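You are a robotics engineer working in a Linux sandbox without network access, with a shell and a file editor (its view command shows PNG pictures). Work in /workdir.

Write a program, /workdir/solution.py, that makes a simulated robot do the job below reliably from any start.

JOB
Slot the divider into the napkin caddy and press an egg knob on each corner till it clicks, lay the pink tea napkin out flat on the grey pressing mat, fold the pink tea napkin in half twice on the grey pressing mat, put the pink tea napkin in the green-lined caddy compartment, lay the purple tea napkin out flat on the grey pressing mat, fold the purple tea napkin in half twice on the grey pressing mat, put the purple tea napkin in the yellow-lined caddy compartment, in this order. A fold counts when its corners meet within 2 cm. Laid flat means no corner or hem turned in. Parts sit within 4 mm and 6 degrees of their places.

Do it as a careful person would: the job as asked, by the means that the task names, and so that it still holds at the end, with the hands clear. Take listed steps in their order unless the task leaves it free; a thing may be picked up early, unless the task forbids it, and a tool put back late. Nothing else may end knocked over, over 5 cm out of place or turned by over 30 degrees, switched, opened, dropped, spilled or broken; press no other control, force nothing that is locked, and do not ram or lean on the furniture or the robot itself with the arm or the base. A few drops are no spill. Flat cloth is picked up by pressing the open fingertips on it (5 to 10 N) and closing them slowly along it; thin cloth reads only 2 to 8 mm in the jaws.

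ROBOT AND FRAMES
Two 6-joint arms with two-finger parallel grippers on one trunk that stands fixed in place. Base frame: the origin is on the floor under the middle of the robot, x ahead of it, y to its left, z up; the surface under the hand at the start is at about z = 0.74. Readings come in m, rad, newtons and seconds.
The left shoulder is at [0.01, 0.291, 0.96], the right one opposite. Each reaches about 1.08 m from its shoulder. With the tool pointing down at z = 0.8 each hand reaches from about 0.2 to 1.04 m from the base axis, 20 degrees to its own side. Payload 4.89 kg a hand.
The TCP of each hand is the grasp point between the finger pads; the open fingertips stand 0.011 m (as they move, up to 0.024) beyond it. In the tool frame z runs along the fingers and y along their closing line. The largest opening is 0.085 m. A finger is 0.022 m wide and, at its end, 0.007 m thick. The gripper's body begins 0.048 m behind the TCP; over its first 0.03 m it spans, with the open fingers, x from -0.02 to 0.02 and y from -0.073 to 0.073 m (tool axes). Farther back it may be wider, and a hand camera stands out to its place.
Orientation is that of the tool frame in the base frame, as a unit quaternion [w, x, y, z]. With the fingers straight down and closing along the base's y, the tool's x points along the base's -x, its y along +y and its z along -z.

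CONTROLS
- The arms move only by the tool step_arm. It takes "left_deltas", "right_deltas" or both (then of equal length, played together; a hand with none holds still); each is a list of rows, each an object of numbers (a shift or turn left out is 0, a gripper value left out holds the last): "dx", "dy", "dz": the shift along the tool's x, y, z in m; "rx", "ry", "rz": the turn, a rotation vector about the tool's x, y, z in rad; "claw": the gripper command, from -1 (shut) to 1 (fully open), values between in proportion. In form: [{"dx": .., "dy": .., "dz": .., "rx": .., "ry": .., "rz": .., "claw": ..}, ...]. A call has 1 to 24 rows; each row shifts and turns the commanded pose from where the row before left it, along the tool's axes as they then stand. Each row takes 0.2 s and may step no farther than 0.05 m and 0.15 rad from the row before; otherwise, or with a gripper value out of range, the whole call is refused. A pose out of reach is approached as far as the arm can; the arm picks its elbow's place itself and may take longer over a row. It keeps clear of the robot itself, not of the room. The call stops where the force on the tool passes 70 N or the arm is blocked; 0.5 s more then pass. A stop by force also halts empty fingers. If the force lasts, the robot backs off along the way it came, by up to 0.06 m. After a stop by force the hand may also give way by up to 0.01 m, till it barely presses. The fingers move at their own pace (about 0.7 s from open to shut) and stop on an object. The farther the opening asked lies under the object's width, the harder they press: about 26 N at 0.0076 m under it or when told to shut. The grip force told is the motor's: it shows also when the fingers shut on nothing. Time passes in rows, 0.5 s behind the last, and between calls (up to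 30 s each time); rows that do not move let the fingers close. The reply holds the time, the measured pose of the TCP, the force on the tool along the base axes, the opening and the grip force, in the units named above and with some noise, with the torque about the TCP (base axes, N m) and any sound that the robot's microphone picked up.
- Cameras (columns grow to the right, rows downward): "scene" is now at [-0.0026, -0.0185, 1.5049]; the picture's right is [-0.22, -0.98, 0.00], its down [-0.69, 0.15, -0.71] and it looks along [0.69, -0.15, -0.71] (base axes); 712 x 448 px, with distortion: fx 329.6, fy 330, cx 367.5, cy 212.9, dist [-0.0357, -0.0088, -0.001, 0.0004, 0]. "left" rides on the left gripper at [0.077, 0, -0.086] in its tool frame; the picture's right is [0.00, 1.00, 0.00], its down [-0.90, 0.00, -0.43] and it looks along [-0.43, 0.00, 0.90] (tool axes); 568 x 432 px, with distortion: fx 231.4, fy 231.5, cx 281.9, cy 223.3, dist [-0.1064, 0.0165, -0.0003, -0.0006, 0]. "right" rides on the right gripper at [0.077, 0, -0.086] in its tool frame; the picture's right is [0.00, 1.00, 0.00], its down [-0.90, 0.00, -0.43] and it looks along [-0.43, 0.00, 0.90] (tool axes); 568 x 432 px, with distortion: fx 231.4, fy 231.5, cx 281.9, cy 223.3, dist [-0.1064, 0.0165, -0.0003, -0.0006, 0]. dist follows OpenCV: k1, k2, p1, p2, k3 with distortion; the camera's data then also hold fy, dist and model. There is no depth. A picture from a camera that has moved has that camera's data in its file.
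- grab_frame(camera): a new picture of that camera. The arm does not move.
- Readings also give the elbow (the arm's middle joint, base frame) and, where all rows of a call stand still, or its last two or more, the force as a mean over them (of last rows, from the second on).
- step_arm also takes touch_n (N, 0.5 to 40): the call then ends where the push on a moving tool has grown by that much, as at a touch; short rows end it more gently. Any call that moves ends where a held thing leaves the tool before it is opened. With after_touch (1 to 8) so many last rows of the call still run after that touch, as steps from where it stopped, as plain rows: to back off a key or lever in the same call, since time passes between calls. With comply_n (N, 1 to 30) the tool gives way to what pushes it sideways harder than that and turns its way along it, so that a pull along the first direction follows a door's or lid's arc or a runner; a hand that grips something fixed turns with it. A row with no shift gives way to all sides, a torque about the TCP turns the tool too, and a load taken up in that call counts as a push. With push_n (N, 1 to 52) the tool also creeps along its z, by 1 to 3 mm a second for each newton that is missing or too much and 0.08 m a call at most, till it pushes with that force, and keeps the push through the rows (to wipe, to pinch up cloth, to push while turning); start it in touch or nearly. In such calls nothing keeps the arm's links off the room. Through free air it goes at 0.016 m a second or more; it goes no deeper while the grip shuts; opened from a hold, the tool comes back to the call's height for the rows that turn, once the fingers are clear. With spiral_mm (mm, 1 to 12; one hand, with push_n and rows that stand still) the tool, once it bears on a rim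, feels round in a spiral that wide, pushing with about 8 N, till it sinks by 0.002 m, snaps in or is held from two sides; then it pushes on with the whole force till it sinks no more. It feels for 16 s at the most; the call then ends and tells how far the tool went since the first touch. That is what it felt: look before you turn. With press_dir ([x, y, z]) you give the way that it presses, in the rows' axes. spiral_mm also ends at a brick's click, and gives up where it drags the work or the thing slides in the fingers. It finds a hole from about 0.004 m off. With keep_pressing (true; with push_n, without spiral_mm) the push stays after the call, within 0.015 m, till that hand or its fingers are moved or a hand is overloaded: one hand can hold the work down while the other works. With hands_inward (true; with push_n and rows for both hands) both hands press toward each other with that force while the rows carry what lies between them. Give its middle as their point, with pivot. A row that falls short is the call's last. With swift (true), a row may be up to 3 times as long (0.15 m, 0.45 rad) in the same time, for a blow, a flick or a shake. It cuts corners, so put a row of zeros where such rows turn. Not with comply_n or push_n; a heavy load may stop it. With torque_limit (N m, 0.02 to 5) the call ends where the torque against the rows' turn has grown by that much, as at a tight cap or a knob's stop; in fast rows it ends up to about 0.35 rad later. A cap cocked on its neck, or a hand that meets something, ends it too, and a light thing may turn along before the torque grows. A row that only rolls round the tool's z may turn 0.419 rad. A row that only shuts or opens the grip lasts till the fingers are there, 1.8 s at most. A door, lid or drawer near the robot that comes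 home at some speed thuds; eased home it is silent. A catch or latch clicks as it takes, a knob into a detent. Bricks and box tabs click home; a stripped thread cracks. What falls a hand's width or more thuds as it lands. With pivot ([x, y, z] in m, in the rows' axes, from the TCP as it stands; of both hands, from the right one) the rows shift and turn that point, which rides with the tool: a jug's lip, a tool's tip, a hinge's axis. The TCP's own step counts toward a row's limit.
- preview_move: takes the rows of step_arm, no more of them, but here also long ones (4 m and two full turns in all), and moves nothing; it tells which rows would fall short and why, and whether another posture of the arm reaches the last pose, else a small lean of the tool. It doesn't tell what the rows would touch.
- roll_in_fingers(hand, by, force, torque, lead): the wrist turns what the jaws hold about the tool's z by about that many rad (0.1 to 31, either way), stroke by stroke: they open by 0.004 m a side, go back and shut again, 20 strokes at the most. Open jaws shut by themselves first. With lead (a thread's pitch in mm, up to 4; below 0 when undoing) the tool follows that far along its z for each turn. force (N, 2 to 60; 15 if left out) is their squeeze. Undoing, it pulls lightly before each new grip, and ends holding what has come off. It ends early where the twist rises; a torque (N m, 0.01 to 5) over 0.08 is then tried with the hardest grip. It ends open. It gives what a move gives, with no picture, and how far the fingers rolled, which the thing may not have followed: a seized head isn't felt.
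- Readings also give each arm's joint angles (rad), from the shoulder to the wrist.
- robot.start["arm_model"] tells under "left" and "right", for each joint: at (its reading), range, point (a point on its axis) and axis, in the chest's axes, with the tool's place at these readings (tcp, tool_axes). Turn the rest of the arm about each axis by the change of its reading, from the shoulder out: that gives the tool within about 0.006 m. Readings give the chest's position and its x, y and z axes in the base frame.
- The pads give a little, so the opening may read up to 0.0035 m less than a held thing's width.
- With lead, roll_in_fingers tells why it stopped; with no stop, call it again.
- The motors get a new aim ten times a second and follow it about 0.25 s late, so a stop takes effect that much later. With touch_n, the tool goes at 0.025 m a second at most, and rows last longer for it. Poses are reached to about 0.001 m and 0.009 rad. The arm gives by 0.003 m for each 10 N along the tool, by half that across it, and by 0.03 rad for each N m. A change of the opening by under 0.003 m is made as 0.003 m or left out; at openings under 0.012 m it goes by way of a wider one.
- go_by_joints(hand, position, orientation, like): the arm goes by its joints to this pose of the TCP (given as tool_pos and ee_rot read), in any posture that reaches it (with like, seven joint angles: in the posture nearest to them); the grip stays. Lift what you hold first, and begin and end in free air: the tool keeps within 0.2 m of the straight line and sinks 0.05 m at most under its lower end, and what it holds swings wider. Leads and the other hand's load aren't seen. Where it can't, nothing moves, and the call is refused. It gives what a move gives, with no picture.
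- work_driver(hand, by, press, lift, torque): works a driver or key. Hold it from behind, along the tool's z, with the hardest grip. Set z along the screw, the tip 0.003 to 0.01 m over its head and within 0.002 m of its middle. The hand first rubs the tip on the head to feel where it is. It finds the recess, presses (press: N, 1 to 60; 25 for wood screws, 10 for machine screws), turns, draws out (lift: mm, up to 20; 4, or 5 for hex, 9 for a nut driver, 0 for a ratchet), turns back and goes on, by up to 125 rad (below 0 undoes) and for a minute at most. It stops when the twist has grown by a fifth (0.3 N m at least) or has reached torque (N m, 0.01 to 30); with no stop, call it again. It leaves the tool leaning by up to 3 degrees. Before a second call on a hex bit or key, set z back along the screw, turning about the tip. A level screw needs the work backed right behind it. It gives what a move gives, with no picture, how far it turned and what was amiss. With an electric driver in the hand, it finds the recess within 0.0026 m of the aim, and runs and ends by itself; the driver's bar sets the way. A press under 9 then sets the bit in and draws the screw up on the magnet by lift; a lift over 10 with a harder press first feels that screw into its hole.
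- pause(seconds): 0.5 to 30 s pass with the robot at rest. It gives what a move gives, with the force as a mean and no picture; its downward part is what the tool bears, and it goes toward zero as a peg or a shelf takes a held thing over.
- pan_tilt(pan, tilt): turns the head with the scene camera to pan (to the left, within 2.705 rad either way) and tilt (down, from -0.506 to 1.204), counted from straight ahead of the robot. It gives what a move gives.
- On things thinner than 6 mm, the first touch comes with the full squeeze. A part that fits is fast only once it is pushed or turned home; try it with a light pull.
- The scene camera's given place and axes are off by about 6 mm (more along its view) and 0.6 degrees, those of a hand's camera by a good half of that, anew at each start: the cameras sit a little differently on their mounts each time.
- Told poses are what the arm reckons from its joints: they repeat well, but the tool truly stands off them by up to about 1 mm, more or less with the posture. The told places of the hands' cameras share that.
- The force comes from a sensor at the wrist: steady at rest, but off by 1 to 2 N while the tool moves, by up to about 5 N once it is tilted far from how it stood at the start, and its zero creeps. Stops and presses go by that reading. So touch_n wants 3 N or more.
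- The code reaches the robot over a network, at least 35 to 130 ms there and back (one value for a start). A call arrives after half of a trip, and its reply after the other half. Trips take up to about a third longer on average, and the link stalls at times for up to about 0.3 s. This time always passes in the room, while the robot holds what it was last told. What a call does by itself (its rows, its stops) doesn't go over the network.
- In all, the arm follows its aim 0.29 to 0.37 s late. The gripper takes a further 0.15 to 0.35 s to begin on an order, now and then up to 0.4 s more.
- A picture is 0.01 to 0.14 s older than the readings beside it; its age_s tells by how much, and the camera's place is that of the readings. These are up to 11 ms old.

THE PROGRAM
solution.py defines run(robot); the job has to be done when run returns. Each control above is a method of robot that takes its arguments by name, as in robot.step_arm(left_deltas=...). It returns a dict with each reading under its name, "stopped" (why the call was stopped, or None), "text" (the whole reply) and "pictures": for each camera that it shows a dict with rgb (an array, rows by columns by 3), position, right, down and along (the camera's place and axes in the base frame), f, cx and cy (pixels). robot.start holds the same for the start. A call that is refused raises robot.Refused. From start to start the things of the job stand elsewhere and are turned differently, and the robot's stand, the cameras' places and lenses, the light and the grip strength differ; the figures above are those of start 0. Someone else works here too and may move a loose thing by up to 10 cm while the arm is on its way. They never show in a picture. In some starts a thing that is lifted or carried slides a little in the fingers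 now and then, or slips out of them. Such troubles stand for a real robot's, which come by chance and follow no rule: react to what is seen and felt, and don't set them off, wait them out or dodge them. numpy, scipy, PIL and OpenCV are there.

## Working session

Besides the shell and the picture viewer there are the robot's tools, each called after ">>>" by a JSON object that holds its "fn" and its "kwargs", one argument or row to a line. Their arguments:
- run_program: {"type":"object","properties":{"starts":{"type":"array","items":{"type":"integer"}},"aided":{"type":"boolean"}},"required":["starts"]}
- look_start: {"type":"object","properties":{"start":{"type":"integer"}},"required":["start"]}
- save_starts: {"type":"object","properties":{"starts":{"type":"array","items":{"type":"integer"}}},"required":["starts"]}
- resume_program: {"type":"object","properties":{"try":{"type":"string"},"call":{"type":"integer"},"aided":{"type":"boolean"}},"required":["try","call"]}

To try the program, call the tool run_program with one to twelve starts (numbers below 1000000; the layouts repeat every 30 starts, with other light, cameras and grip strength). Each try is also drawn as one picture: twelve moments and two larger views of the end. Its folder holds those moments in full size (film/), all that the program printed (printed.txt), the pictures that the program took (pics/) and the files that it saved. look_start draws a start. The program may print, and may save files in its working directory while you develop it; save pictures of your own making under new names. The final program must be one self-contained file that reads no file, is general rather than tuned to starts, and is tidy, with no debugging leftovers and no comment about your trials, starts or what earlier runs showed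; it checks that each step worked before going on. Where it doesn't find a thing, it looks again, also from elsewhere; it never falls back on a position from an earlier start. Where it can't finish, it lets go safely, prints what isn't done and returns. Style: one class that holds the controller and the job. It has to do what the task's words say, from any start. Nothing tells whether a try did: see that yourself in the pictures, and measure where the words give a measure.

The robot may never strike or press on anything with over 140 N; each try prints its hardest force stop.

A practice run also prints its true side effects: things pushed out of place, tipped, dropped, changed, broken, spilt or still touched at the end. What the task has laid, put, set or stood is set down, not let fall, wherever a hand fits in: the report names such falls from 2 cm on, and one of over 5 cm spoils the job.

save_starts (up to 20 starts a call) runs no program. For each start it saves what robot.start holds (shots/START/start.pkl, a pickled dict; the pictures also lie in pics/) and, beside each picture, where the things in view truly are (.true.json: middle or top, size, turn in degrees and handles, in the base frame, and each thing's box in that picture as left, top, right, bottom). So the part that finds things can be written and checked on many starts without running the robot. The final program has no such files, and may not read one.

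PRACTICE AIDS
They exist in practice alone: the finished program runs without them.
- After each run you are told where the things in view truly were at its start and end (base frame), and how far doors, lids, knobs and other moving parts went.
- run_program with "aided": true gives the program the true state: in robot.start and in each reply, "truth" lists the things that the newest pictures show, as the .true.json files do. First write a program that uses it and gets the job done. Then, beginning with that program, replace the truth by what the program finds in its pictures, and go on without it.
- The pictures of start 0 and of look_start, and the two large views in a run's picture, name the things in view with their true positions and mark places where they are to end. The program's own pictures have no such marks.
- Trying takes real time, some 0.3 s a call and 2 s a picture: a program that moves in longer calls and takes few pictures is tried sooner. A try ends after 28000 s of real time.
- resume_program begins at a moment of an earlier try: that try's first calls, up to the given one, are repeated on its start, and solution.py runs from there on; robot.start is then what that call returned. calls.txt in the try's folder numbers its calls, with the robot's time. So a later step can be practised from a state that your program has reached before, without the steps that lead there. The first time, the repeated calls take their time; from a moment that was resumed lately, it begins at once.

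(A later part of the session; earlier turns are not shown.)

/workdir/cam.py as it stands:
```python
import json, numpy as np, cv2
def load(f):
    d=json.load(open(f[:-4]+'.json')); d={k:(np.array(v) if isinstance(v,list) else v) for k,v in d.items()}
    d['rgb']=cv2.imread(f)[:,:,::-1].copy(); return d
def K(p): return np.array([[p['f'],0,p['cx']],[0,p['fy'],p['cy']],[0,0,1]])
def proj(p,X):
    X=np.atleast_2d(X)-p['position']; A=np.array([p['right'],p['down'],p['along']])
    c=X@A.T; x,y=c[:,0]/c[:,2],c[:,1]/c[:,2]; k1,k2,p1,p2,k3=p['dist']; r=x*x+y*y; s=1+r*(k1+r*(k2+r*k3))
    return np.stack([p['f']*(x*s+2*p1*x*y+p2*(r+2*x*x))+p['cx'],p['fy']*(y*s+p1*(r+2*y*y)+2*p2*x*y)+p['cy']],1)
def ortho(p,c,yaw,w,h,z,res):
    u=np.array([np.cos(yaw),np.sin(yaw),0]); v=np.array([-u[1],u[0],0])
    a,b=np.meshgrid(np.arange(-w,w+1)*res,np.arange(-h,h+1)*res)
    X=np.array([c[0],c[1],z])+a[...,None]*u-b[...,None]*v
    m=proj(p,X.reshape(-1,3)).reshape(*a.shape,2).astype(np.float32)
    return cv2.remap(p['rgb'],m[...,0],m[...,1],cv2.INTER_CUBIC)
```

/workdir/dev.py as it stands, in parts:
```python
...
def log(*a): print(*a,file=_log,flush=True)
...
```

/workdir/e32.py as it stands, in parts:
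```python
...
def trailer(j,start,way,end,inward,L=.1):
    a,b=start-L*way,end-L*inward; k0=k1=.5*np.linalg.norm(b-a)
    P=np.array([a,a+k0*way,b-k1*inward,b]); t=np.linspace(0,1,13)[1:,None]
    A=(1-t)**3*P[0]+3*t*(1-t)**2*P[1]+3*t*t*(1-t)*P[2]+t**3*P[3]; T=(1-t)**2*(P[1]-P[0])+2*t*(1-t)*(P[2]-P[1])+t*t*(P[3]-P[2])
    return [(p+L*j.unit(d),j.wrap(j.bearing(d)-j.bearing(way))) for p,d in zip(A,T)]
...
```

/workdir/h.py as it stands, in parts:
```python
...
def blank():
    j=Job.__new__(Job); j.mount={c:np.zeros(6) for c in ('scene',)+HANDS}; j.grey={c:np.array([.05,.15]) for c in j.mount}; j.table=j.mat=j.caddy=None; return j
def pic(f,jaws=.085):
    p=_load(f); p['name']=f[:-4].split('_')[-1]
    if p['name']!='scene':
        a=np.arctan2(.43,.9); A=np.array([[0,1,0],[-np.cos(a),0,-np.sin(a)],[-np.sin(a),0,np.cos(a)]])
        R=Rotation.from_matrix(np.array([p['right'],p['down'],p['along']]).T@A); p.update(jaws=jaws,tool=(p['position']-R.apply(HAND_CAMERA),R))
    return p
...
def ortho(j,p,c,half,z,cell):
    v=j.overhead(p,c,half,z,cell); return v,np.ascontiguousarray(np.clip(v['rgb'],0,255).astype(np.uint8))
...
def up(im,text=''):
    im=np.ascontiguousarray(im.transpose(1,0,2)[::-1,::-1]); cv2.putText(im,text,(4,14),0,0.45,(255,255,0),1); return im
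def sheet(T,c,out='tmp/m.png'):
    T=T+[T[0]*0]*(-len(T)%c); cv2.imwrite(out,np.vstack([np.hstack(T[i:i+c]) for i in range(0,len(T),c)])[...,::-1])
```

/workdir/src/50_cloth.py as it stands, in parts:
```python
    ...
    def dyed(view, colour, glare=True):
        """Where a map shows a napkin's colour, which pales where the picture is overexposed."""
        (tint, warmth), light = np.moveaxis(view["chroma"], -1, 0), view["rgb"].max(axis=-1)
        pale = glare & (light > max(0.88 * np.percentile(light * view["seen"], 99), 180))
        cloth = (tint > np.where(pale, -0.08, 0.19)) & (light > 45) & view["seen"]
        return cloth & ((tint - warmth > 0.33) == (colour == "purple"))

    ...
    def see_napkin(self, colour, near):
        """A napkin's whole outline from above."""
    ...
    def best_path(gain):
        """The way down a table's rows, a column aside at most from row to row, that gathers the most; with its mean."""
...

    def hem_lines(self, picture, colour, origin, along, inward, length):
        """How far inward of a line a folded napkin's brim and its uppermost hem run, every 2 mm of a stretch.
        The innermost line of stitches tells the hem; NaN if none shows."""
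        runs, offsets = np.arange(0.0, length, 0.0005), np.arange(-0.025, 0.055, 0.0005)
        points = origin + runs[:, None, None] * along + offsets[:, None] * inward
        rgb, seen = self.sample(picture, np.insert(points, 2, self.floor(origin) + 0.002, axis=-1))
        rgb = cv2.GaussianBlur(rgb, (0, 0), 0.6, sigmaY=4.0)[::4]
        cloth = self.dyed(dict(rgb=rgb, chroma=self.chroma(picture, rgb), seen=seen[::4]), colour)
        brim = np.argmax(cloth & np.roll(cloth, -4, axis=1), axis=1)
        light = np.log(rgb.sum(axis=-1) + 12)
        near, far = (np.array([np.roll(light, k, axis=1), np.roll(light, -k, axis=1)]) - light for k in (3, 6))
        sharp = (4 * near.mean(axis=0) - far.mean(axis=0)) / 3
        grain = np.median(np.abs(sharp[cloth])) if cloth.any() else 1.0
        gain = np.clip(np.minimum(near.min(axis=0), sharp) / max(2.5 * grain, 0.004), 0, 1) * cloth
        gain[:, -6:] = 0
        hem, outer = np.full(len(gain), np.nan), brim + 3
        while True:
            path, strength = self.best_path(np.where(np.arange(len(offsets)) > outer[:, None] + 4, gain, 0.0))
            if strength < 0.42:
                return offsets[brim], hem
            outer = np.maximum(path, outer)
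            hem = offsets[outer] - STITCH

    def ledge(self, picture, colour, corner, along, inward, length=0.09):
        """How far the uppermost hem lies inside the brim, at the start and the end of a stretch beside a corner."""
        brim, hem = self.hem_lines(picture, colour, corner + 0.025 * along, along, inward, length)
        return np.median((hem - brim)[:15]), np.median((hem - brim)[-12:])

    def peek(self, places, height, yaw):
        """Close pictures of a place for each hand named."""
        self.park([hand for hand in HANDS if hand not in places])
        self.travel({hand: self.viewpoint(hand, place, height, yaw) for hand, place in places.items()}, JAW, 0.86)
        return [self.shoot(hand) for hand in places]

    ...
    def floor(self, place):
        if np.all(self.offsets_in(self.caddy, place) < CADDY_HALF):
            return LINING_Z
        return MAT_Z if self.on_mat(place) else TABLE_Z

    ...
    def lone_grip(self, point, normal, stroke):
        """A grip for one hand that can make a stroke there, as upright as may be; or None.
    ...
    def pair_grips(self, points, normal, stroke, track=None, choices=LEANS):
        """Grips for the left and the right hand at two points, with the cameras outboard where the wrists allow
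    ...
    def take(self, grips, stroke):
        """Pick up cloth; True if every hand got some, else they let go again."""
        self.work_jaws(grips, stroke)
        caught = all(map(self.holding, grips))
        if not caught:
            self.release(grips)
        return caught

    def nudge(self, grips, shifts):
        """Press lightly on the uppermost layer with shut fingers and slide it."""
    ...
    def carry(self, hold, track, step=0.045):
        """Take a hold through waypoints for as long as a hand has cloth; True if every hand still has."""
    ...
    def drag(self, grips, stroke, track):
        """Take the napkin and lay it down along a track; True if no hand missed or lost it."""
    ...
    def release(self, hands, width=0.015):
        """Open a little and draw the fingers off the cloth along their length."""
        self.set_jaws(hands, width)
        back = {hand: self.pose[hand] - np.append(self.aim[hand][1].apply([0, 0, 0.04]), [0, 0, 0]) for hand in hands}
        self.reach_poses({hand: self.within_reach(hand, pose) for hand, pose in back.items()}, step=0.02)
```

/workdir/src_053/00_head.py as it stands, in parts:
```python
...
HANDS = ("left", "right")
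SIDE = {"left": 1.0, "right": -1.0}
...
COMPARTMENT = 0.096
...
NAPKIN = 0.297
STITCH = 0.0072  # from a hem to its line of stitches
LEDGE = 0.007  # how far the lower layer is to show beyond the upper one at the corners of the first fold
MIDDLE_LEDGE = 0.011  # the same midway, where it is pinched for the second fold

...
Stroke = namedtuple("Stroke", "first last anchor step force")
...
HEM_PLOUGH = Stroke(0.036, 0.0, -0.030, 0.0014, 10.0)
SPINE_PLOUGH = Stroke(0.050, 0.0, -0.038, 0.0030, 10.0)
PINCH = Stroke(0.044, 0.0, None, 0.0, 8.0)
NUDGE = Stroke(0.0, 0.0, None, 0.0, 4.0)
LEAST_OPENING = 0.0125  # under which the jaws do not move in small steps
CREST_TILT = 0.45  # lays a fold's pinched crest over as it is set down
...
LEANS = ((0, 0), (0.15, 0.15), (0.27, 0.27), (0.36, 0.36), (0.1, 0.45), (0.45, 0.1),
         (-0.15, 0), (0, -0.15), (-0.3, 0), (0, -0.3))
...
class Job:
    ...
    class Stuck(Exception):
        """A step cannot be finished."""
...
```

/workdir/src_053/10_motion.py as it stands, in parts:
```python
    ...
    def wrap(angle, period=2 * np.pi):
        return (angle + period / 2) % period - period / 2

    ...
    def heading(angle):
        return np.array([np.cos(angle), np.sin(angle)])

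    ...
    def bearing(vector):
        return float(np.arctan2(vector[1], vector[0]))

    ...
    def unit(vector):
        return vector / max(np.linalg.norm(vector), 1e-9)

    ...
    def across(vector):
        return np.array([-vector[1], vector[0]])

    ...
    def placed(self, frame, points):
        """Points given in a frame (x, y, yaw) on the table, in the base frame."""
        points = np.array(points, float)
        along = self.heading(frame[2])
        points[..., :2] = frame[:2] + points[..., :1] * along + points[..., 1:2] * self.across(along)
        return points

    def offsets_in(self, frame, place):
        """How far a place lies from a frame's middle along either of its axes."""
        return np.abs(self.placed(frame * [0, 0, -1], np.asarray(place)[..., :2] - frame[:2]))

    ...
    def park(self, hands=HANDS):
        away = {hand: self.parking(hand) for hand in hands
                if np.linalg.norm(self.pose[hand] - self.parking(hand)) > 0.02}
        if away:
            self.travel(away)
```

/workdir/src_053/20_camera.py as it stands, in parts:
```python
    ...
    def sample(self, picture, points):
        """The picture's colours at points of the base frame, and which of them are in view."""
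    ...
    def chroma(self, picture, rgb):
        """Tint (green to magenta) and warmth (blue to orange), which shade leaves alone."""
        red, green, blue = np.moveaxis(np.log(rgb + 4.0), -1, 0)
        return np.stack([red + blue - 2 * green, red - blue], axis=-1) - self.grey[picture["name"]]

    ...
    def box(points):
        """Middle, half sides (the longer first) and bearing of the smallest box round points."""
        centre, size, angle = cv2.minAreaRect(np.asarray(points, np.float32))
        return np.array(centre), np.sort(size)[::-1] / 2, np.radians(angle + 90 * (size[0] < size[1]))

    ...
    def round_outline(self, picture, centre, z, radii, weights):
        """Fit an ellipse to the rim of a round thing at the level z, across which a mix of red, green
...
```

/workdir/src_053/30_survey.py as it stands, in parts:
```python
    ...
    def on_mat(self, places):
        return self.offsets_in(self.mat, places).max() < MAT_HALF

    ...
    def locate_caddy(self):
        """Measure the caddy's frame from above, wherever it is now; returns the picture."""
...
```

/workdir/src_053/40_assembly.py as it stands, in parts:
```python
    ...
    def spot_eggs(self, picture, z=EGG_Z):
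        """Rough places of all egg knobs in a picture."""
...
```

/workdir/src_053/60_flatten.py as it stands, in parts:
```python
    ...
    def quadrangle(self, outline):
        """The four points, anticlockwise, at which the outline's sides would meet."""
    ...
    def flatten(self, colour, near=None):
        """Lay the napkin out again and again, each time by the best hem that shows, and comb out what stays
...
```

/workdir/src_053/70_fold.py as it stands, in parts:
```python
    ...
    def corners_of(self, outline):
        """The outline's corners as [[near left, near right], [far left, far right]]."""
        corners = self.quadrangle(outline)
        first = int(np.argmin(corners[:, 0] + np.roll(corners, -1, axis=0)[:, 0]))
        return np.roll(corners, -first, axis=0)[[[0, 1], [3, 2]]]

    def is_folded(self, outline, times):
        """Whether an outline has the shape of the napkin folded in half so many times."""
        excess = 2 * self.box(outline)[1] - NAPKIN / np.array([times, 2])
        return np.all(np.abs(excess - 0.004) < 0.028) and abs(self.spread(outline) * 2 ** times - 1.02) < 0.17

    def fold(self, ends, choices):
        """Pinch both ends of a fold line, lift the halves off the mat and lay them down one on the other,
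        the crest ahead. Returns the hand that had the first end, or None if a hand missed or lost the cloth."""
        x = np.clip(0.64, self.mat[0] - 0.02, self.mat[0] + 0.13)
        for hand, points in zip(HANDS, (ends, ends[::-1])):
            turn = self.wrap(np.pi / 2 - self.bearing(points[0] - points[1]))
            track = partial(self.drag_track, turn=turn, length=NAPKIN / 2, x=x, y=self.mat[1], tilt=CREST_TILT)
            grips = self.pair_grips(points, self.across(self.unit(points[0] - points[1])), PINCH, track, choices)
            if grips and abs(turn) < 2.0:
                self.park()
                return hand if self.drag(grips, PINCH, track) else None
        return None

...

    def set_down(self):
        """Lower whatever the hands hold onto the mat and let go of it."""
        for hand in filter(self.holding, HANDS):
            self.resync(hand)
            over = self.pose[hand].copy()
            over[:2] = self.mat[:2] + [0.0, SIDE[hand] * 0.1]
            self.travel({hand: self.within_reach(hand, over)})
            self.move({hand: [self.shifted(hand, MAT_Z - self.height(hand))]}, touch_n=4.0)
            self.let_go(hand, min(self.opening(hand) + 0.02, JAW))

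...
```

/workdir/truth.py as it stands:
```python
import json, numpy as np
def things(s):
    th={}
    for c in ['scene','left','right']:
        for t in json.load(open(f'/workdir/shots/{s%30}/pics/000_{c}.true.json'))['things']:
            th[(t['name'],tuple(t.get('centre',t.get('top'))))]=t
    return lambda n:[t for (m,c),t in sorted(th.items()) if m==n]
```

```bash
cd /workdir && python3 - <<'E'
import re
p='src/70_fold.py'; s=open(p).read()
a=s.index("    def fold(self, ends, choices):"); b=s.index("    def set_down(self):")
new='''    def fold(self, ends, stroke, choices):
        """Pinch both ends of a fold line, lift the halves off the mat and lay them down one on the other,
        the crest ahead. Returns the hand that had the first end, or None if a hand missed or lost the cloth."""
        x = np.clip(0.64, self.mat[0] - 0.02, self.mat[0] + 0.13)
        for hand, points in zip(HANDS, (ends, ends[::-1])):
            turn = self.wrap(np.pi / 2 - self.bearing(points[0] - points[1]))
            track = partial(self.drag_track, turn=turn, length=NAPKIN / 2, x=x, y=self.mat[1], tilt=CREST_TILT)
            grips = self.pair_grips(points, self.across(self.unit(points[0] - points[1])), stroke, track, choices)
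            if grips and abs(turn) < 2.0:
                self.park()
                return hand if self.drag(grips, stroke, track) else None
        return None

    def fold_first(self, outline):
        """Fold the near half onto the far one, a little short of it."""
        near, far = self.corners_of(outline)
        outward = self.unit(near[0] + far[0] - near[1] - far[1])
        points = []
        for hand, start, end in zip(HANDS, near, far):
            half = (NAPKIN + np.linalg.norm(end - start)) / 4
            middle = start + (half - LEDGE / 2 - 0.001) * self.unit(end - start)
            points.append(self.brim(outline, middle, SIDE[hand] * outward) - 0.016 * SIDE[hand] * outward)
        return self.fold(points, PINCH, LEANS)

    def square_up(self, colour, outline):
        """Slide the halved napkin's upper layer till its corners lie just short of the lower ones; True if they meet."""
        near, far = self.corners_of(outline)
        ahead = self.across(self.unit(near[1] - near[0]))
        left, apart = self.across(ahead), np.inf
        inward = np.array([-left, left])
        for attempt in range(4):
            places = dict(zip(HANDS, near + 0.035 * inward + 0.015 * ahead))
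            pictures = self.peek(places, 0.16 - 0.012 * (attempt % 2), self.bearing(ahead))
            behind, beside = np.transpose([self.corner_gaps(picture, colour, corner, (ahead, way))
                                           for picture, corner, way in zip(pictures, near, inward)])
            if np.isnan(behind).any():
                continue
            beside = np.nan_to_num(beside)
            overshoot = np.clip(2 * (far - near) @ ahead - NAPKIN, 0.0, 0.02) * (behind < 0.002) * (attempt == 0)
            back, aside = LEDGE - behind + overshoot, beside[0] - beside[1]
            apart = np.hypot(behind, np.maximum(beside, abs(aside))).max()
            if attempt == 3 or max(*np.abs(back), abs(aside)) < 0.004:
                break
            points = near + (np.maximum(behind, 0)[:, None] + 0.028) * ahead + 0.025 * inward - aside / 2 * left
            self.nudge(self.pair_grips(points, ahead, NUDGE), 1.1 * (np.outer(back, ahead) + aside * left))
        return apart < 0.018

    def middle_ledge(self, colour, hem, ahead):
        """Slide the upper layer till the lower one shows a narrow ledge at a point of the hem.
        Returns the place on that ledge for a fingertip, or None."""
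        left = self.across(ahead)
        for attempt in range(3):
            picture, = self.peek({"right": hem + 0.01 * ahead}, 0.15 - 0.01 * attempt, self.bearing(ahead))
            lines = np.array(self.hem_lines(picture, colour, hem - 0.034 * left, left, ahead, 0.068))
            brim, upper = np.median(lines[:, np.r_[:9, -9:0]], axis=1)
            wanting = MIDDLE_LEDGE - (upper - brim)
            if abs(wanting) < 0.0035 or attempt == 2:
                break
            if not np.isnan(upper):
                grips = self.lone_grip(hem + (upper + 0.02) * ahead, ahead, NUDGE)
                self.nudge(grips, [(wanting + 0.0015 * np.sign(wanting)) * ahead])
        return None if np.isnan(upper) else hem + max(upper - 0.004, (brim + upper) / 2) * ahead

    def fold_second(self, colour, outline):
        """Fold the halved napkin across, with one pinch at its spine and one on the ledge of its lower layer,
        which gathers the upper layer too. Returns the hand that had the spine, or None."""
        near, far = self.corners_of(outline)
        ahead = self.across(self.unit(near[1] - near[0]))
        hem = self.brim(outline, near.mean(axis=0), -ahead)
        spine = self.brim(outline, hem + (far.mean(axis=0) - hem) @ ahead * ahead, ahead)
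        ledge = self.middle_ledge(colour, hem, ahead)
        if ledge is None:
            return None
        return self.fold([spine - 0.0155 * ahead, ledge + 0.0098 * ahead], WIDE_PINCH,
                         [leans for leans in LEANS if min(leans) > 0.2])

    def corners_meet(self, colour, outline, toward, slack):
        """Whether the quartered napkin's four sheets meet at its open corner, which lies toward a direction.
        A sheet out of place makes the outline too large, notches its corner or leaves a gap beside the top sheet."""
        corners = self.quadrangle(outline)
        index = int(np.argmax(corners @ toward))
        corner = corners[index]
        ways = np.array([self.unit(corners[index - step] - corner) for step in (1, 3)])
        notch = np.min((outline - corner) @ self.unit(ways.sum(axis=0)))
        if notch > 0.0095 + slack or 2 * self.box(outline)[1].max() > 0.168 + slack:
            return False
        hand, place = "left" if corner[1] > 0.0 else "right", corner + 0.035 * ways.sum(axis=0)
        for turn in (0.0, 0.4, -0.4):
            picture, = self.peek({hand: place}, 0.165, self.outward(hand, place) + turn)
            gap = np.linalg.norm(self.corner_gaps(picture, colour, corner, ways))
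            if not np.isnan(gap):
                return gap < 0.0135 + slack
        return False

    # -------------------------------------------------------------- stowing

    def compartment(self, colour):
        return np.append(self.placed(self.caddy, [COMPARTMENT if colour == "pink" else -COMPARTMENT, 0.0]), self.caddy[2])

    def towing_track(self, start, way, end, inward):
        """Low waypoints that tow the folded napkin round from one place and direction to another, like a trailer."""
        first, last = start - TOW_LENGTH * way, end - TOW_LENGTH * inward
        handle = np.linalg.norm(last - first) / 2
        knots = np.array([first, first + handle * way, last - handle * inward, last])
        track = []
        for share in np.linspace(0.0, 1.0, 13)[1:]:
            chord = knots
            while len(chord) > 2:
                chord = (1 - share) * chord[:-1] + share * chord[1:]
            course = self.unit(chord[1] - chord[0])
            place = (1 - share) * chord[0] + share * chord[1] + TOW_LENGTH * course
            track.append((*place, 0.02, self.wrap(self.bearing(course) - self.bearing(way))))
        return track

    def stow(self, colour, outline):
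        """Take the folded napkin by its crest, tow it to the caddy and draw it over the wall into its compartment.
        It never hangs free, so its sheets stay together. Returns the angle by which that turned it,
        or None if the hand missed or lost it."""
        near, far = self.corners_of(outline)
        normal = self.unit(np.sum(far - near, axis=0) + self.across(far[1] - far[0] + near[1] - near[0]))
        crest = self.brim(outline, far.mean(axis=0), normal)
        grips = {"right": (crest, normal, self.bearing(normal) + np.pi / 2, 0.0)}
        if not self.take(grips, CREST_PLOUGH):
            return None
        middle, hold = self.hold(grips, CREST_PLOUGH)
        centre, inward = self.compartment(colour)[:2], self.heading(self.wrap(self.caddy[2], np.pi) - np.pi / 2)
        track = self.towing_track(middle, normal, centre - 0.14 * inward, inward)
        turn, end = track[-1][3], 0.085 + CREST_PLOUGH.anchor
        crossing = ((-0.124, 0.02), (-0.122, 0.05), (-0.115, 0.075), (-0.08, 0.075), (-0.01, 0.05),
                    (end + 0.008, 0.03), (end, 0.018))
        kept = self.carry(hold, track, 0.02) and \\
            self.carry(hold, [(*(centre + way * inward), rise, turn) for way, rise in crossing], 0.02)
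        self.release(hold)
        return turn if kept else None

    # ------------------------------------------------------------- the job

    def fold_twice(self, colour, outline, slack):
        """Fold the flat napkin into a quarter; returns its outline and the direction of its open corner, or None."""
        if not self.fold_first(outline):
            return None
        outline = self.see_napkin(colour, self.mat[:2])
        if not (self.is_folded(outline, 1) and self.on_mat(outline) and self.square_up(colour, outline)):
            return None
        hand = self.fold_second(colour, self.see_napkin(colour, outline.mean(axis=0)))
        if not hand:
            return None
        outline, toward = self.see_napkin(colour, outline.mean(axis=0)), np.array([-1.0, -SIDE[hand]])
        if self.is_folded(outline, 2) and self.on_mat(outline) and self.corners_meet(colour, outline, toward, slack):
            return outline, toward
        return None

    def put_away(self, colour, outline, toward, slack):
        """Put the folded napkin in its compartment; True if it lies there, still folded."""
        for _ in range(3):
            self.locate_caddy()
            outline = self.see_napkin(colour, outline.mean(axis=0))
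            if not (self.is_folded(outline, 2) and self.on_mat(outline)):
                return False
            turn = self.stow(colour, outline)
            if turn is not None:
                outline = self.see_napkin(colour, self.compartment(colour)[:2])
                inside = self.offsets_in(self.compartment(colour), outline).max() < 0.098
                return inside and self.is_folded(outline, 2) and \\
                    self.corners_meet(colour, outline, self.placed(np.array([0, 0, turn]), toward), slack + 0.004)
        return False

    def do_napkin(self, colour):
        """Flatten, fold and stow a napkin, beginning anew whenever a check fails."""
        near = None
        for slack in np.linspace(0.0, 0.005, 7):
            folded = self.fold_twice(colour, self.flatten(colour, near), slack)
            if folded and self.put_away(colour, *folded, slack):
                return
            near = self.napkin_place
        raise self.Stuck(f"the {colour} napkin did not stay folded")

'''
open(p,'w').write(s[:a]+new+s[b:])
p='src/50_cloth.py'; s=open(p).read()
a=s.index("    def hem_lines("); b=s.index("    def peek(")
new='''    def hem_lines(self, picture, colour, origin, along, inward, length):
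        """How far inward of a line a folded napkin's brim and its uppermost hem run, every 2 mm of a stretch.
        The innermost line of stitches tells the hem, or its sharp edge where it curls up; NaN if none shows."""
        runs, offsets = np.arange(0.0, length, 0.0005), np.arange(-0.025, 0.055, 0.0005)
        points = origin + runs[:, None, None] * along + offsets[:, None] * inward
        rgb, seen = self.sample(picture, np.insert(points, 2, self.floor(origin) + 0.002, axis=-1))
        rgb = cv2.GaussianBlur(rgb, (0, 0), 0.6, sigmaY=4.0)[::4]
        cloth = self.dyed(dict(rgb=rgb, chroma=self.chroma(picture, rgb), seen=seen[::4]), colour)
        brim = np.argmax(cloth & np.roll(cloth, -4, axis=1), axis=1)
        cloth[:, -6:] = False
        light = np.log(rgb.sum(axis=-1) + 12)
        near, far = (np.array([np.roll(light, k, axis=1), np.roll(light, -k, axis=1)]) - light for k in (3, 6))
        groove = (4 * near.mean(axis=0) - far.mean(axis=0)) / 3
        grain = np.median(np.abs(groove[cloth])) if cloth.any() else 1.0
        stitches = np.clip(np.minimum(near.min(axis=0), groove) / max(2.5 * grain, 0.015), 0, 1) * cloth
        edges = np.clip((2 * np.abs(near[0] - near[1]) - np.abs(far[0] - far[1])) / 0.22, 0, 1) ** 2 * cloth
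        hem, outer, columns = np.full(len(rgb), np.nan), brim + 3, np.arange(len(offsets))
        while True:
            path, strength = self.best_path(stitches * (columns > outer[:, None] + 4))
            if strength < 0.42:
                break
            outer = np.maximum(path, outer)
            hem = offsets[outer] - STITCH
        path, strength = self.best_path(edges * (offsets > np.fmax(offsets[brim] + 0.004, hem + 0.003)[:, None]))
        return offsets[brim], offsets[path] if strength > 0.5 else hem

    def corner_gaps(self, picture, colour, corner, ways):
        """How far the uppermost sheet's corner lies inside the outline's, along the two sides that leave it."""
        lines = [self.hem_lines(picture, colour, corner + 0.025 * along, along, inward, 0.09)
                 for inward, along in (ways, ways[::-1])]
        return [np.median((hem - brim)[:15]) for brim, hem in lines]

'''
open(p,'w').write(s[:a]+new+s[b:])
p='src/00_head.py'; s=open(p).read()
s=s.replace("SPINE_PLOUGH","CREST_PLOUGH").replace("MIDDLE_LEDGE = 0.011  # the same midway, where it is pinched for the second fold","MIDDLE_LEDGE = 0.0085  # the same midway, where it is pinched for the second fold\nTOW_LENGTH = 0.1  # from the fingers to the point about which a towed napkin swings")
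s=s.replace("NUDGE = Stroke","WIDE_PINCH = Stroke(0.058, 0.0, None, 0.0, 8.0)\nNUDGE = Stroke")
open(p,'w').write(s)
E
cat src/40_assembly.py; grep -n "def " src/20_camera.py src/30_survey.py | cut -c1-140
```

```text
    # ------------------------------------------------------------- divider

    def spot_divider(self, picture, near):
        """Rough frame and half width of the brown board nearest to a place in a picture, or None."""
        view = self.table_view(picture, DIVIDER_Z, 0.002)
        brown = self.coloured(view, "brown") & self.inside(view, self.table, -0.015)
        boxes = [self.box(view["xy"][patch]) for patch in self.blobs(view, brown, 0.001, 0.005)]
        boards = [(np.array([*centre, bearing]), half[1]) for centre, half, bearing in boxes
                  if 0.6 < half[0] / DIVIDER_HALF < 1.3 and half[1] < 0.04]
        return min(boards, key=lambda board: np.linalg.norm(board[0][:2] - near[:2]), default=None)

    def centred(self, picture, frame, z):
        """The divider's frame, slid along its length to where a picture shows both its ends."""
        along, aside = np.meshgrid(np.arange(-280, 281) * 0.0005, (-0.002, 0.0, 0.002))
        rgb, _ = self.sample(picture, self.placed(frame, np.stack([along, aside, np.full_like(along, z)], axis=-1)))
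        tone = cv2.GaussianBlur(np.log(rgb.mean(axis=0) + 4), (1, 0), 0, sigmaY=2.0)
        jumps = np.linalg.norm(np.gradient(tone, axis=0), axis=1)
        likely = 1 / (1 + (along[0] / 0.008) ** 2)
        ends = [(jumps[first] * jumps[first + span] * likely[first + span // 2], first + span // 2)
                for span in range(378, 396, 2) for first in range(len(jumps) - span)]
        return np.append(self.placed(frame, [along[0, max(ends)[1]], 0.0]), frame[2])

    def locate_divider(self):
        """The standing divider's frame, from above."""
        edges = self.rectangle(np.zeros(2), (DIVIDER_HALF, DIVIDER_THICK / 2), DIVIDER_Z, DIVIDER_Z, (-1, 1, 0))[1::2]
        for picture in self.views_of_table():
            found = self.spot_divider(picture, self.mat)
            for _ in range(0 if found is None else 3):
                guess = found[0]
                self.park(["left"])
                picture = self.look("right", guess, 0.24, self.wrap(guess[2] + np.pi / 2, np.pi))
                found = self.spot_divider(picture, guess)
                if found is None:
                    break
                if np.linalg.norm(found[0][:2] - guess[:2]) < 0.015:
                    if found[1] > 0.018:
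                        raise self.Stuck("the divider lies on its side")
                    frame, marks = self.fit([picture], self.centred(picture, found[0], DIVIDER_Z), edges, (0.012, 0.008))
                    return self.centred(picture, frame if marks > 40 else found[0], DIVIDER_Z)
        raise self.Stuck("the divider was not found")

    def feel_top(self, frame):
        """The height of the divider's arch, by a touch with the shut fingertips."""
        over = self.posed(frame, DIVIDER_TOP + 0.04 + TIP, self.wrap(frame[2] + np.pi / 2, np.pi))
        self.travel({"right": over}, jaws=0.0, clearance=0.86)
        self.move({"right": [self.shifted("right", -0.07)]}, touch_n=4.0)
        top = self.height("right") - TIP
        self.move({"right": [over]})
        return top

    def divider_in_slots(self, picture):
        view = self.overhead(picture, self.caddy, 0.11, DIVIDER_Z + SLOT_RISE, 0.001)
        strip = self.placed(self.caddy, [[0.01, 0.09], [-0.01, 0.09], [-0.01, -0.09], [0.01, -0.09]])
        return self.coloured(view, "brown")[self.inside(view, strip)].mean() > 0.15

    def slot_divider(self):
        seat, home = DIVIDER_TOP + SLOT_RISE, False
        for _ in range(6):
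            picture = self.locate_caddy()
            if self.divider_in_slots(picture):
                divider, found = self.caddy + [0, 0, np.pi / 2], self.spot_divider(picture, self.caddy)
                if found is not None:
                    divider[:2] += (found[0] - divider)[:2] @ self.heading(divider[2]) * self.heading(divider[2])
                divider = self.centred(picture, divider, DIVIDER_Z + SLOT_RISE)
                top = seat if home else self.feel_top(divider)
                log('in slots', divider - self.caddy, top - seat)
                if abs(top - seat) < 0.003 and np.linalg.norm(divider[:2] - self.caddy[:2]) < 0.003:
                    return
            else:
                divider = self.locate_divider()
                top = DIVIDER_TOP if self.on_mat(divider) else self.feel_top(divider)
            log('divider', divider, top, 'caddy', self.caddy)
            home = top > DIVIDER_Z and self.carry_divider(divider, top)
        raise self.Stuck("the divider does not sit in its slots")

    def carry_divider(self, divider, top):
        """Take the divider by its arch and push it into the slots; True if it went all the way down."""
        seat = DIVIDER_TOP + SLOT_RISE
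        yaw = self.wrap(divider[2] - np.pi / 2, np.pi) + np.pi / 2
        grasp = self.posed(divider, top, yaw)
        self.travel({"right": self.raised(grasp, 0.04)}, jaws=0.032, clearance=0.86)
        self.arrive("right", grasp)
        self.set_jaws(["right"], 0.0)
        over = self.posed(self.caddy, seat + 0.028, yaw + self.wrap(self.caddy[2] + np.pi / 2 - yaw, np.pi))
        home = False
        for aside in (0.0, 0.002, -0.002):
            over[:2] = self.caddy[:2] + aside * self.heading(self.caddy[2])
            held = abs(self.opening("right") - DIVIDER_THICK) < 0.004
            if home or not held or not self.travel({"right": over}, clearance=seat + 0.038):
                break
            self.arrive("right", over)
            self.move({"right": [self.shifted("right", -0.034)]}, touch_n=5.0)
            self.press_down("right", 8.0, rest=4)
            if self.height("right") > seat + 0.015:
                self.press_down("right", 12.0, spiral_mm=4)
            if self.height("right") > seat + 0.003:
                twists = np.outer([1, 2, 1, 0, -1, -2, -1, 0], [0, 0, 0, 0.02, 0, 0])
                self.move({"right": self.pose["right"] + twists}, push_n=12.0)
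            self.press_down("right", 15.0)
            home = self.height("right") < seat + 0.002
            self.resync("right")
        self.let_go("right", 0.032)
        return home

    def let_go(self, hand, width, lift=0.05):
        """Ease off any push, open and rise."""
        self.resync(hand)
        self.set_jaws([hand], width)
        self.move({hand: [self.within_reach(hand, self.shifted(hand, lift))]}, rest=1)

    # ---------------------------------------------------------------- eggs

    def pegs(self):
        return self.placed(self.caddy, [[a * PEG[0], b * PEG[1]] for a in (1, -1) for b in (1, -1)])

    def spot_eggs(self, picture, z=EGG_Z):
        """Rough places of all egg knobs in a picture."""
        view = self.table_view(picture, z, 0.002)
        blueness = (view["rgb"] @ [-1, 0, 1]).astype(np.float32)
        standout = cv2.morphologyEx(blueness, cv2.MORPH_TOPHAT, np.ones((21, 21), np.uint8))
        blue = self.coloured(view, "blue") & (standout > 25) & self.inside(view, self.table, -0.005)
        return [view["xy"][patch].mean(axis=0) for patch in self.blobs(view, blue, 1.5e-4, 0.006)
                if patch.sum() * view["cell"] ** 2 < 2e-3 and np.median(view["chroma"][patch][:, 0]) < -0.04]

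    def egg_outline(self, picture, near, z):
        outline = self.round_outline(picture, np.asarray(near[:2]), z, (0.006, 0.024), (-1, 0, 1))
        return outline if outline and 0.010 < outline[1][1] < 0.0145 else None

    def near_peg(self, picture, egg):
        """Whether an egg seen at that place on the table's level would be on a peg at a peg's level."""
        raised = self.on_plane(picture, self.project(picture, np.append(egg, EGG_Z)), EGG_Z + EGG_RISE)
        return np.linalg.norm(self.pegs() - raised, axis=1).min() < 0.008

    def locate_egg(self):
        """A loose egg's outline from straight above: the one farthest from the robot."""
        def pictures():
            yield self.look("right", self.mat, 0.32, self.outward("right", self.mat))
            yield from self.views_of_table()

        for picture in pictures():
            eggs = [egg for egg in self.spot_eggs(picture) if not self.near_peg(picture, egg)]
            for egg in sorted(eggs, key=lambda egg: egg[0]):
                for _ in range(2):
                    self.park(["left"])
                    close = self.look("right", egg, 0.17, self.outward("right", egg))
                    seen = [other for other in self.spot_eggs(close) if not self.near_peg(close, other)]
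                    nearest = min(seen, key=lambda other: np.linalg.norm(other - egg), default=None)
                    outline = None if nearest is None else self.egg_outline(close, nearest, EGG_Z)
                    if outline is None:
                        break
                    if np.linalg.norm(outline[0] - egg) < 0.015:
                        return outline
                    egg = outline[0]
        raise self.Stuck("no loose egg knob was found")

    def egg_pose(self, centre, z, yaw, lean):
        """The hand's pose with an egg's middle at that place."""
        return self.posed(centre - EGG_HOLD * np.tan(lean) * self.heading(yaw), z + EGG_HOLD, yaw, lean)

    def peg_attitude(self, *places):
        """Yaw (from outward) and the least lean with which the hand can work at all these places."""
        for swing, lean in [(0.0, lean) for lean in (0.0, 0.1, -0.1, 0.2, -0.2, 0.3, -0.3, 0.4)] + \
                           [(2.88, -lean) for lean in np.arange(0.4, 0.95, 0.05)]:
            if all(self.reachable("right", self.egg_pose(place, z, self.outward("right", place) + swing, lean))
                   for place in places for z in (EGG_Z, EGG_Z + EGG_RISE + 0.015)):
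                return swing, lean
        raise self.Stuck("a corner of the caddy is out of reach")

    def held_egg(self, picture):
        """How many rows the held egg's middle is off its place in a picture of the right hand."""
        position, rotation = picture["tool"]
        column, row = np.round(self.project(picture, position + rotation.apply([0, 0, EGG_HOLD]))).astype(int)
        warmth = self.chroma(picture, cv2.GaussianBlur(picture["rgb"], (0, 0), 1.2))[..., 1]
        slope = np.gradient(warmth[row - 48:row + 42, column - 5:column + 6].mean(axis=1))
        return (slope[:45].argmin() + 45 + slope[45:].argmax()) / 2 - 49

    def sight_peg(self, index, swing):
        """Measure a peg's place from above; with the picture."""
        for _ in range(3):
            peg = self.pegs()[index]
            picture = self.look("right", peg, 0.18, self.outward("right", peg) + swing)
            outline = self.round_outline(picture, peg, PEG_Z, (0.001, 0.007), (1, -0.5, -0.8))
            if outline and np.linalg.norm(outline[0] - peg) < 0.004 and 0.002 < outline[1][1] < 0.0045:
                return outline[0], picture
            self.locate_caddy()
        return self.pegs()[index], picture

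    def holds_egg(self):
        return 0.018 < self.opening("right") < 0.034

    def fit_egg(self, index):
        """Fetch an egg and press it on a peg; True if it clicked."""
        centre, half, bearing = self.locate_egg()
        swing, lean = self.peg_attitude(centre, self.pegs()[index])
        grasp = self.egg_pose(centre, EGG_Z, self.outward("right", centre) + swing, lean)
        self.travel({"right": self.raised(grasp, 0.04)}, jaws=0.046, clearance=0.84)
        self.arrive("right", grasp)
        grip = self.measured("right")[1].inv().apply(np.append(centre, EGG_Z) - self.measured("right")[0]) * [1, 0, 1]
        self.set_jaws(["right"], 0.0)
        if not self.holds_egg():
            self.let_go("right", 0.046)
            return False
        peg, picture = self.sight_peg(index, swing)
        log('egg', centre, half, 'grip', grip, 'carried', self.held_egg(picture), 'peg', peg, peg - self.pegs()[index], swing, lean)
        if self.holds_egg() and abs(self.held_egg(picture)) > 5.0:
            self.travel({"right": self.raised(grasp, 0.02)}, clearance=0.84)
            self.move({"right": [self.shifted("right", -0.022)]}, touch_n=3.0)
            self.let_go("right", 0.046)
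            return False
        pose = self.posed(peg, EGG_Z + EGG_RISE + 0.012, self.outward("right", peg) + swing, lean)
        pose[:3] -= self.rotation(*pose[3:]).apply(grip)
        if not (self.holds_egg() and self.travel({"right": pose}, clearance=0.84)):
            return False
        self.arrive("right", pose)
        self.heard.clear()
        self.move({"right": [self.shifted("right", -0.016)]}, touch_n=4.0)
        self.press_down("right", 7.0)
        on_top = self.height("right") > pose[2] - 0.008
        self.press_down("right", 28.0, **({"spiral_mm": 4} if on_top else {}))
        self.let_go("right", 0.046, 0.04)
        for _ in range(2):
            if "snap" not in self.heard and self.egg_on_peg(peg):
                self.thumb(peg, pose[3], lean)
        return "snap" in self.heard

    def press_down(self, hand, force, rest=2, **options):
        down = self.aim[hand][1].inv().apply([0, 0, -1.0])
        self.move({hand: [self.pose[hand]]}, rest=rest, push_n=force, press_dir=down.tolist(), **options)

    def egg_on_peg(self, peg):
        outline = self.egg_outline(self.shoot("right"), peg, EGG_Z + EGG_RISE)
        return outline is not None and np.linalg.norm(outline[0] - peg) < 0.006

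    def thumb(self, peg, yaw, lean):
        """Press a seated egg home from above with the shut fingertips."""
        touch = np.array([-0.009 * np.sign(lean) * (abs(lean) > 0.05), 0, TIP])
        top = np.append(peg, EGG_Z + EGG_RISE + 0.016 + 0.02) - self.rotation(yaw, lean).apply(touch)
        self.set_jaws(["right"], 0.0)
        self.arrive("right", [*top, yaw, lean, 0.0])
        self.move({"right": [self.shifted("right", -0.026)]}, touch_n=4.0)
        self.press_down("right", 32.0, rest=6)
        self.move({"right": [self.within_reach("right", self.shifted("right", 0.05))]}, rest=1)
        self.set_jaws(["right"], 0.046)

    def fit_eggs(self):
        for index in range(4):
            for _ in range(5):
                if self.fit_egg(index):
                    break
                self.locate_caddy()
            else:
                raise self.Stuck("an egg knob did not click on")

src/20_camera.py:3:    def shoot(self, camera):
src/20_camera.py:9:    def viewpoint(self, hand, target, height, yaw):
src/20_camera.py:20:    def look(self, hand, target, height, yaw):
src/20_camera.py:25:    def lens(self, picture):
src/20_camera.py:31:    def project(self, picture, points):
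src/20_camera.py:43:    def rays(self, picture, pixels):
src/20_camera.py:50:    def on_plane(self, picture, pixels, z):
src/20_camera.py:55:    def sample(self, picture, points):
src/20_camera.py:67:    def chroma(self, picture, rgb):
src/20_camera.py:72:    def overhead(self, picture, centre, half, z, cell):
src/20_camera.py:82:    def coloured(view, colour):
src/20_camera.py:88:    def inside(view, polygon, margin=0.0):
src/20_camera.py:98:    def blobs(view, mask, least, smooth=0.0):
src/20_camera.py:108:    def hull(points):
src/20_camera.py:112:    def box(points):
src/20_camera.py:120:    def rectangle(centre, half, low, high, weights):
src/20_camera.py:129:    def edge_marks(self, picture, frame, edges, reach):
src/20_camera.py:152:    def finger_marks(self, picture):
src/20_camera.py:161:    def off_middle(self, picture, pixels):
src/20_camera.py:168:    def fit(self, pictures, frame, edges, reaches, calibrate=()):
src/20_camera.py:171:        def gaps(values):
src/20_camera.py:178:        def misses(values):
src/20_camera.py:193:    def round_outline(self, picture, centre, z, radii, weights):
src/30_survey.py:3:    def mat_edges(self):
src/30_survey.py:6:    def caddy_edges(self):
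src/30_survey.py:15:    def table_view(self, picture, z=MAT_Z, cell=0.003):
src/30_survey.py:18:    def spot_mat(self, picture):
src/30_survey.py:28:    def spot_table(self, picture):
src/30_survey.py:39:    def on_mat(self, places):
src/30_survey.py:42:    def balance(self, picture):
src/30_survey.py:48:    def calibrate(self, pictures):
src/30_survey.py:56:    def survey(self):
src/30_survey.py:77:    def spot_caddy(self, picture):
src/30_survey.py:92:    def views_of_table(self):
src/30_survey.py:102:    def locate_caddy(self):
src/30_survey.py:104:        def guesses():
```

```bash
cd /workdir && python3 -c "
from truth import things
for s in range(30):
    T=things(s)
    for e in T('egg knob'):
        if abs(e['centre'][2]-.76)>.0015: print(s,{k:v for k,v in e.items() if k!='box'},T('grey pressing mat')[0]['top'])
"; grep -v '^  \.' runs/053_start84/log.txt | cut -c1-200 | head -20; cat runs/053_start84/printed.txt; ls runs/053_start84/pics | wc -l; ls runs/053_start84/pics | tr '\n' ' '; sed -n 193,213p src/20_camera.py
```

```text
24 {'name': 'egg knob', 'centre': [0.668, -0.379, 0.751], 'size': [0.025, 0.024, 0.031], 'yaw': 15.0, 'tilt': 96, 'foot_top_z': [0.733, 0.77]} [0.653, -0.158, 0.745]
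divider [ 0.7025 -0.1548  1.7658] 0.797 caddy [ 0.7651 -0.5536  0.0351]
in slots [ 0.     -0.0011  1.5708] 0.0
egg [ 0.58   -0.2773] [0.0125 0.0125] grip [-0.0004 -0.      0.0146] carried -1.0 peg [ 0.9601 -0.4608] [0.0019 0.0013] 0.0 0.0
egg [ 0.672 -0.37 ] [0.0164 0.0121] grip [0.0003 0.     0.0149] carried 7.0 peg [ 0.964  -0.6315] [0. 0.] 0.0 0.1
egg [ 0.6635 -0.4369] [0.017  0.0119] grip [ 0.0007 -0.      0.0162] carried 3.0 peg [ 0.9681 -0.6256] [0. 0.] 0.0 0.1
egg [ 0.6614 -0.4414] [0.0169 0.012 ] grip [ 0.     -0.      0.0155] carried 13.5 peg [ 0.9732 -0.6193] [0. 0.] 0.0 0.1
FINAL [0.536, 0.211, 0.758] 0.18 0.794 Z [2, -4, -4, 36]
FINAL [0.798, 0.151, 0.754] 0.29 0.785 Z [-1, -2, -4, 12]
END 316.9 413.52555680274963
Stopped: an egg knob did not click on. Not done: pressing the egg knobs on; flattening, folding and stowing the pink napkin; flattening, folding and stowing the purple napkin.
112
000_left.json 000_left.png 000_right.json 000_right.png 000_scene.json 000_scene.png 002_scene.json 002_scene.png 005_left.json 005_left.png 007_left.json 007_left.png 010_left.json 010_left.png 014_right.json 014_right.png 016_right.json 016_right.png 019_right.json 019_right.png 021_scene.json 021_scene.png 023_right.json 023_right.png 026_scene.json 026_scene.png 028_right.json 028_right.png 031_right.json 031_right.png 054_right.json 054_right.png 056_right.json 056_right.png 059_right.json 059_right.png 069_right.json 069_right.png 082_right.json 082_right.png 092_right.json 092_right.png 094_right.json 094_right.png 096_right.json 096_right.png 099_right.json 099_right.png 107_right.json 107_right.png 110_right.json 110_right.png 112_right.json 112_right.png 121_right.json 121_right.png 123_right.json 123_right.png 126_right.json 126_right.png 128_right.json 128_right.png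 130_right.json 130_right.png 133_right.json 133_right.png 135_right.json 135_right.png 137_right.json 137_right.png 139_right.json 139_right.png 148_right.json 148_right.png 151_right.json 151_right.png 153_right.json 153_right.png 155_right.json 155_right.png 158_right.json 158_right.png 160_right.json 160_right.png 162_right.json 162_right.png 164_right.json 164_right.png 167_right.json 167_right.png 175_right.json 175_right.png 178_right.json 178_right.png 180_right.json 180_right.png 182_right.json 182_right.png 185_right.json 185_right.png 187_right.json 187_right.png 194_right.json 194_right.png 196_right.json 196_right.png 198_right.json 198_right.png 209_right.json 209_right.png 211_scene.json 211_scene.png     def round_outline(self, picture, centre, z, radii, weights):
        """Fit an ellipse to the rim of a round thing at the level z, across which a mix of red, green
        and blue falls. Returns its middle, half axes (the longer first) and bearing, or None."""
        steps = np.linspace(*radii, 40)
        rays = self.heading(np.linspace(0, 2 * np.pi, 48, endpoint=False)).T
        for _ in range(3):
            points = centre + rays[:, None] * steps[:, None]
            rgb, _ = self.sample(picture, np.concatenate([points, np.full((48, 40, 1), z)], axis=-1))
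            profile = cv2.GaussianBlur((rgb @ weights).astype(np.float32), (0, 0), 1.5, sigmaY=0.7)
            if np.median(profile[:, 0] - profile[:, -1]) < 8:
                return None
            rim = points[np.arange(48), np.gradient(profile, axis=1).argmin(axis=1)]
            for keep in (42, 36, 36):
                middle, size, angle = cv2.fitEllipse((1000 * rim).astype(np.float32))
                local = self.placed(np.array([0, 0, -np.radians(angle)]), 1000 * rim - middle)
                rim = rim[np.argsort(np.abs(np.linalg.norm(2 * local / size, axis=1) - 1))[:keep]]
            if not np.linalg.norm(np.array(middle) / 1000 - centre) < radii[1]:
                return None
            centre = np.array(middle) / 1000
        return centre, np.sort(size)[::-1] / 2000, np.radians(angle + 90 * (size[0] < size[1]))
```

View /workdir/runs/053_start84/film.png

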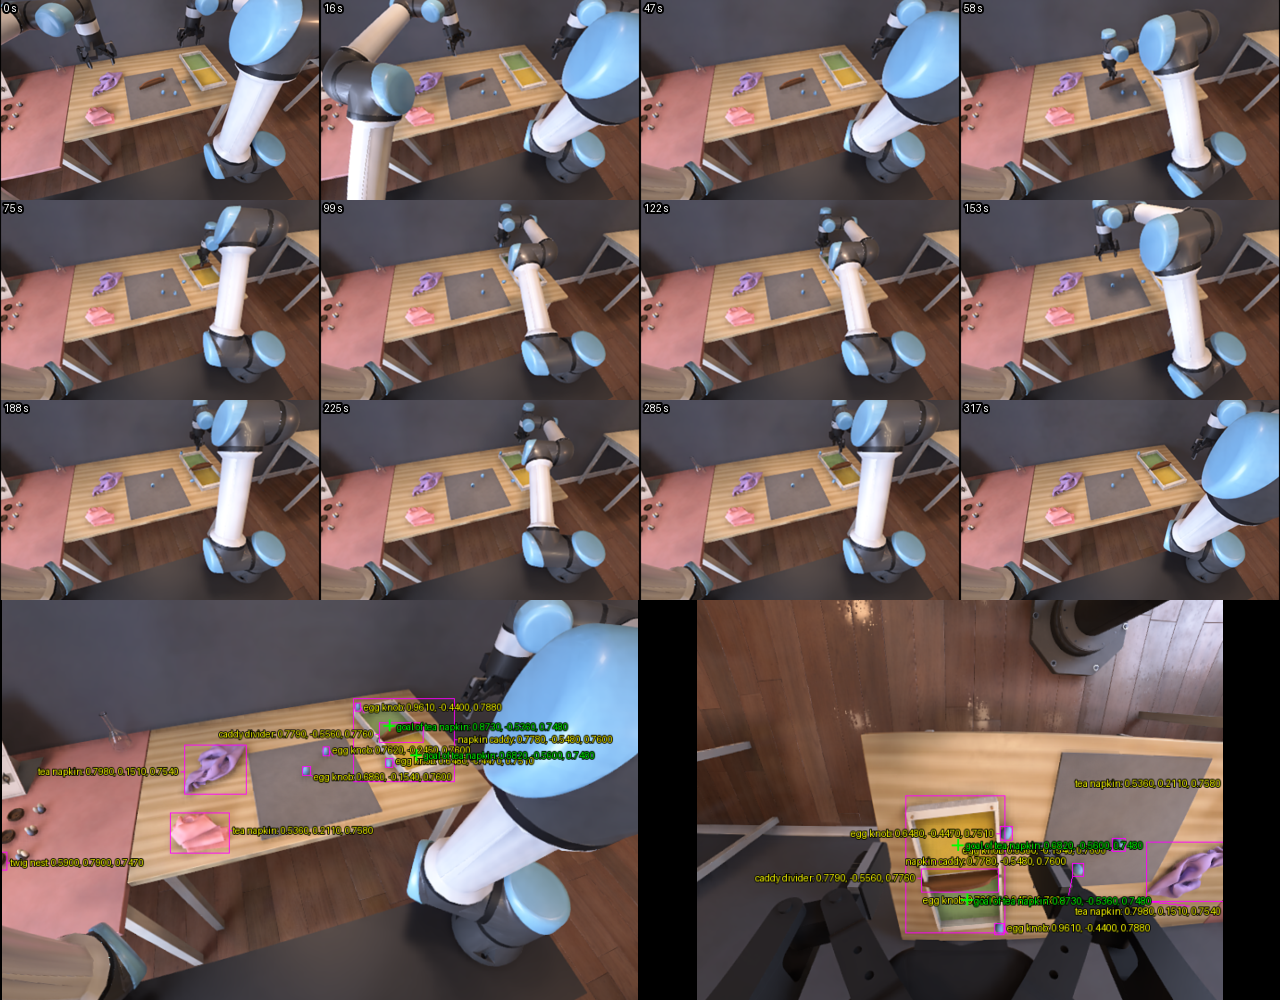

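```bash
cd /workdir && cat > t46.py <<'E'
from h import *
d='runs/053_start84'; j=blank(); c=eval([l for l in open('runs/054_start66/log.txt') if l.startswith('CAL')][0][4:]); j.table=np.array([[.43,.4],[.43,-.8],[1.1,-.8],[1.1,.4]]); T=[]
for n in (92,94,96,123,126,128,153,155,158,180,182,185):
    p=pic(d+'/pics/%03d_right.png'%n); E=j.spot_eggs(p,.752); E=[e for e in E if e[1]<-.34 and e[0]<.8]
    if not E: continue
    o=j.round_outline(p,E[0],.752,(.006,.024),(-1,0,1)); v,im=ortho(j,p,E[0],.03,.752,.0002); print(n,p['position'],E[0],o)
    T.append(up(im,str(n)))
sheet(T,6)
E
python3 t46.py
```

```text
92 [ 0.654  -0.156   1.0656] [ 0.6682 -0.3699] (array([ 0.6685, -0.3714]), array([0.0188, 0.012 ]), np.float64(1.7427910930279158))
94 [ 0.6066 -0.2002  0.9153] [ 0.6668 -0.3676] (array([ 0.6672, -0.3687]), array([0.021 , 0.0119]), np.float64(1.8374616594455138))
96 [ 0.6646 -0.1648  0.9154] [ 0.6685 -0.3627] (array([ 0.6691, -0.3661]), array([0.0196, 0.0119]), np.float64(1.697464740420283))
```

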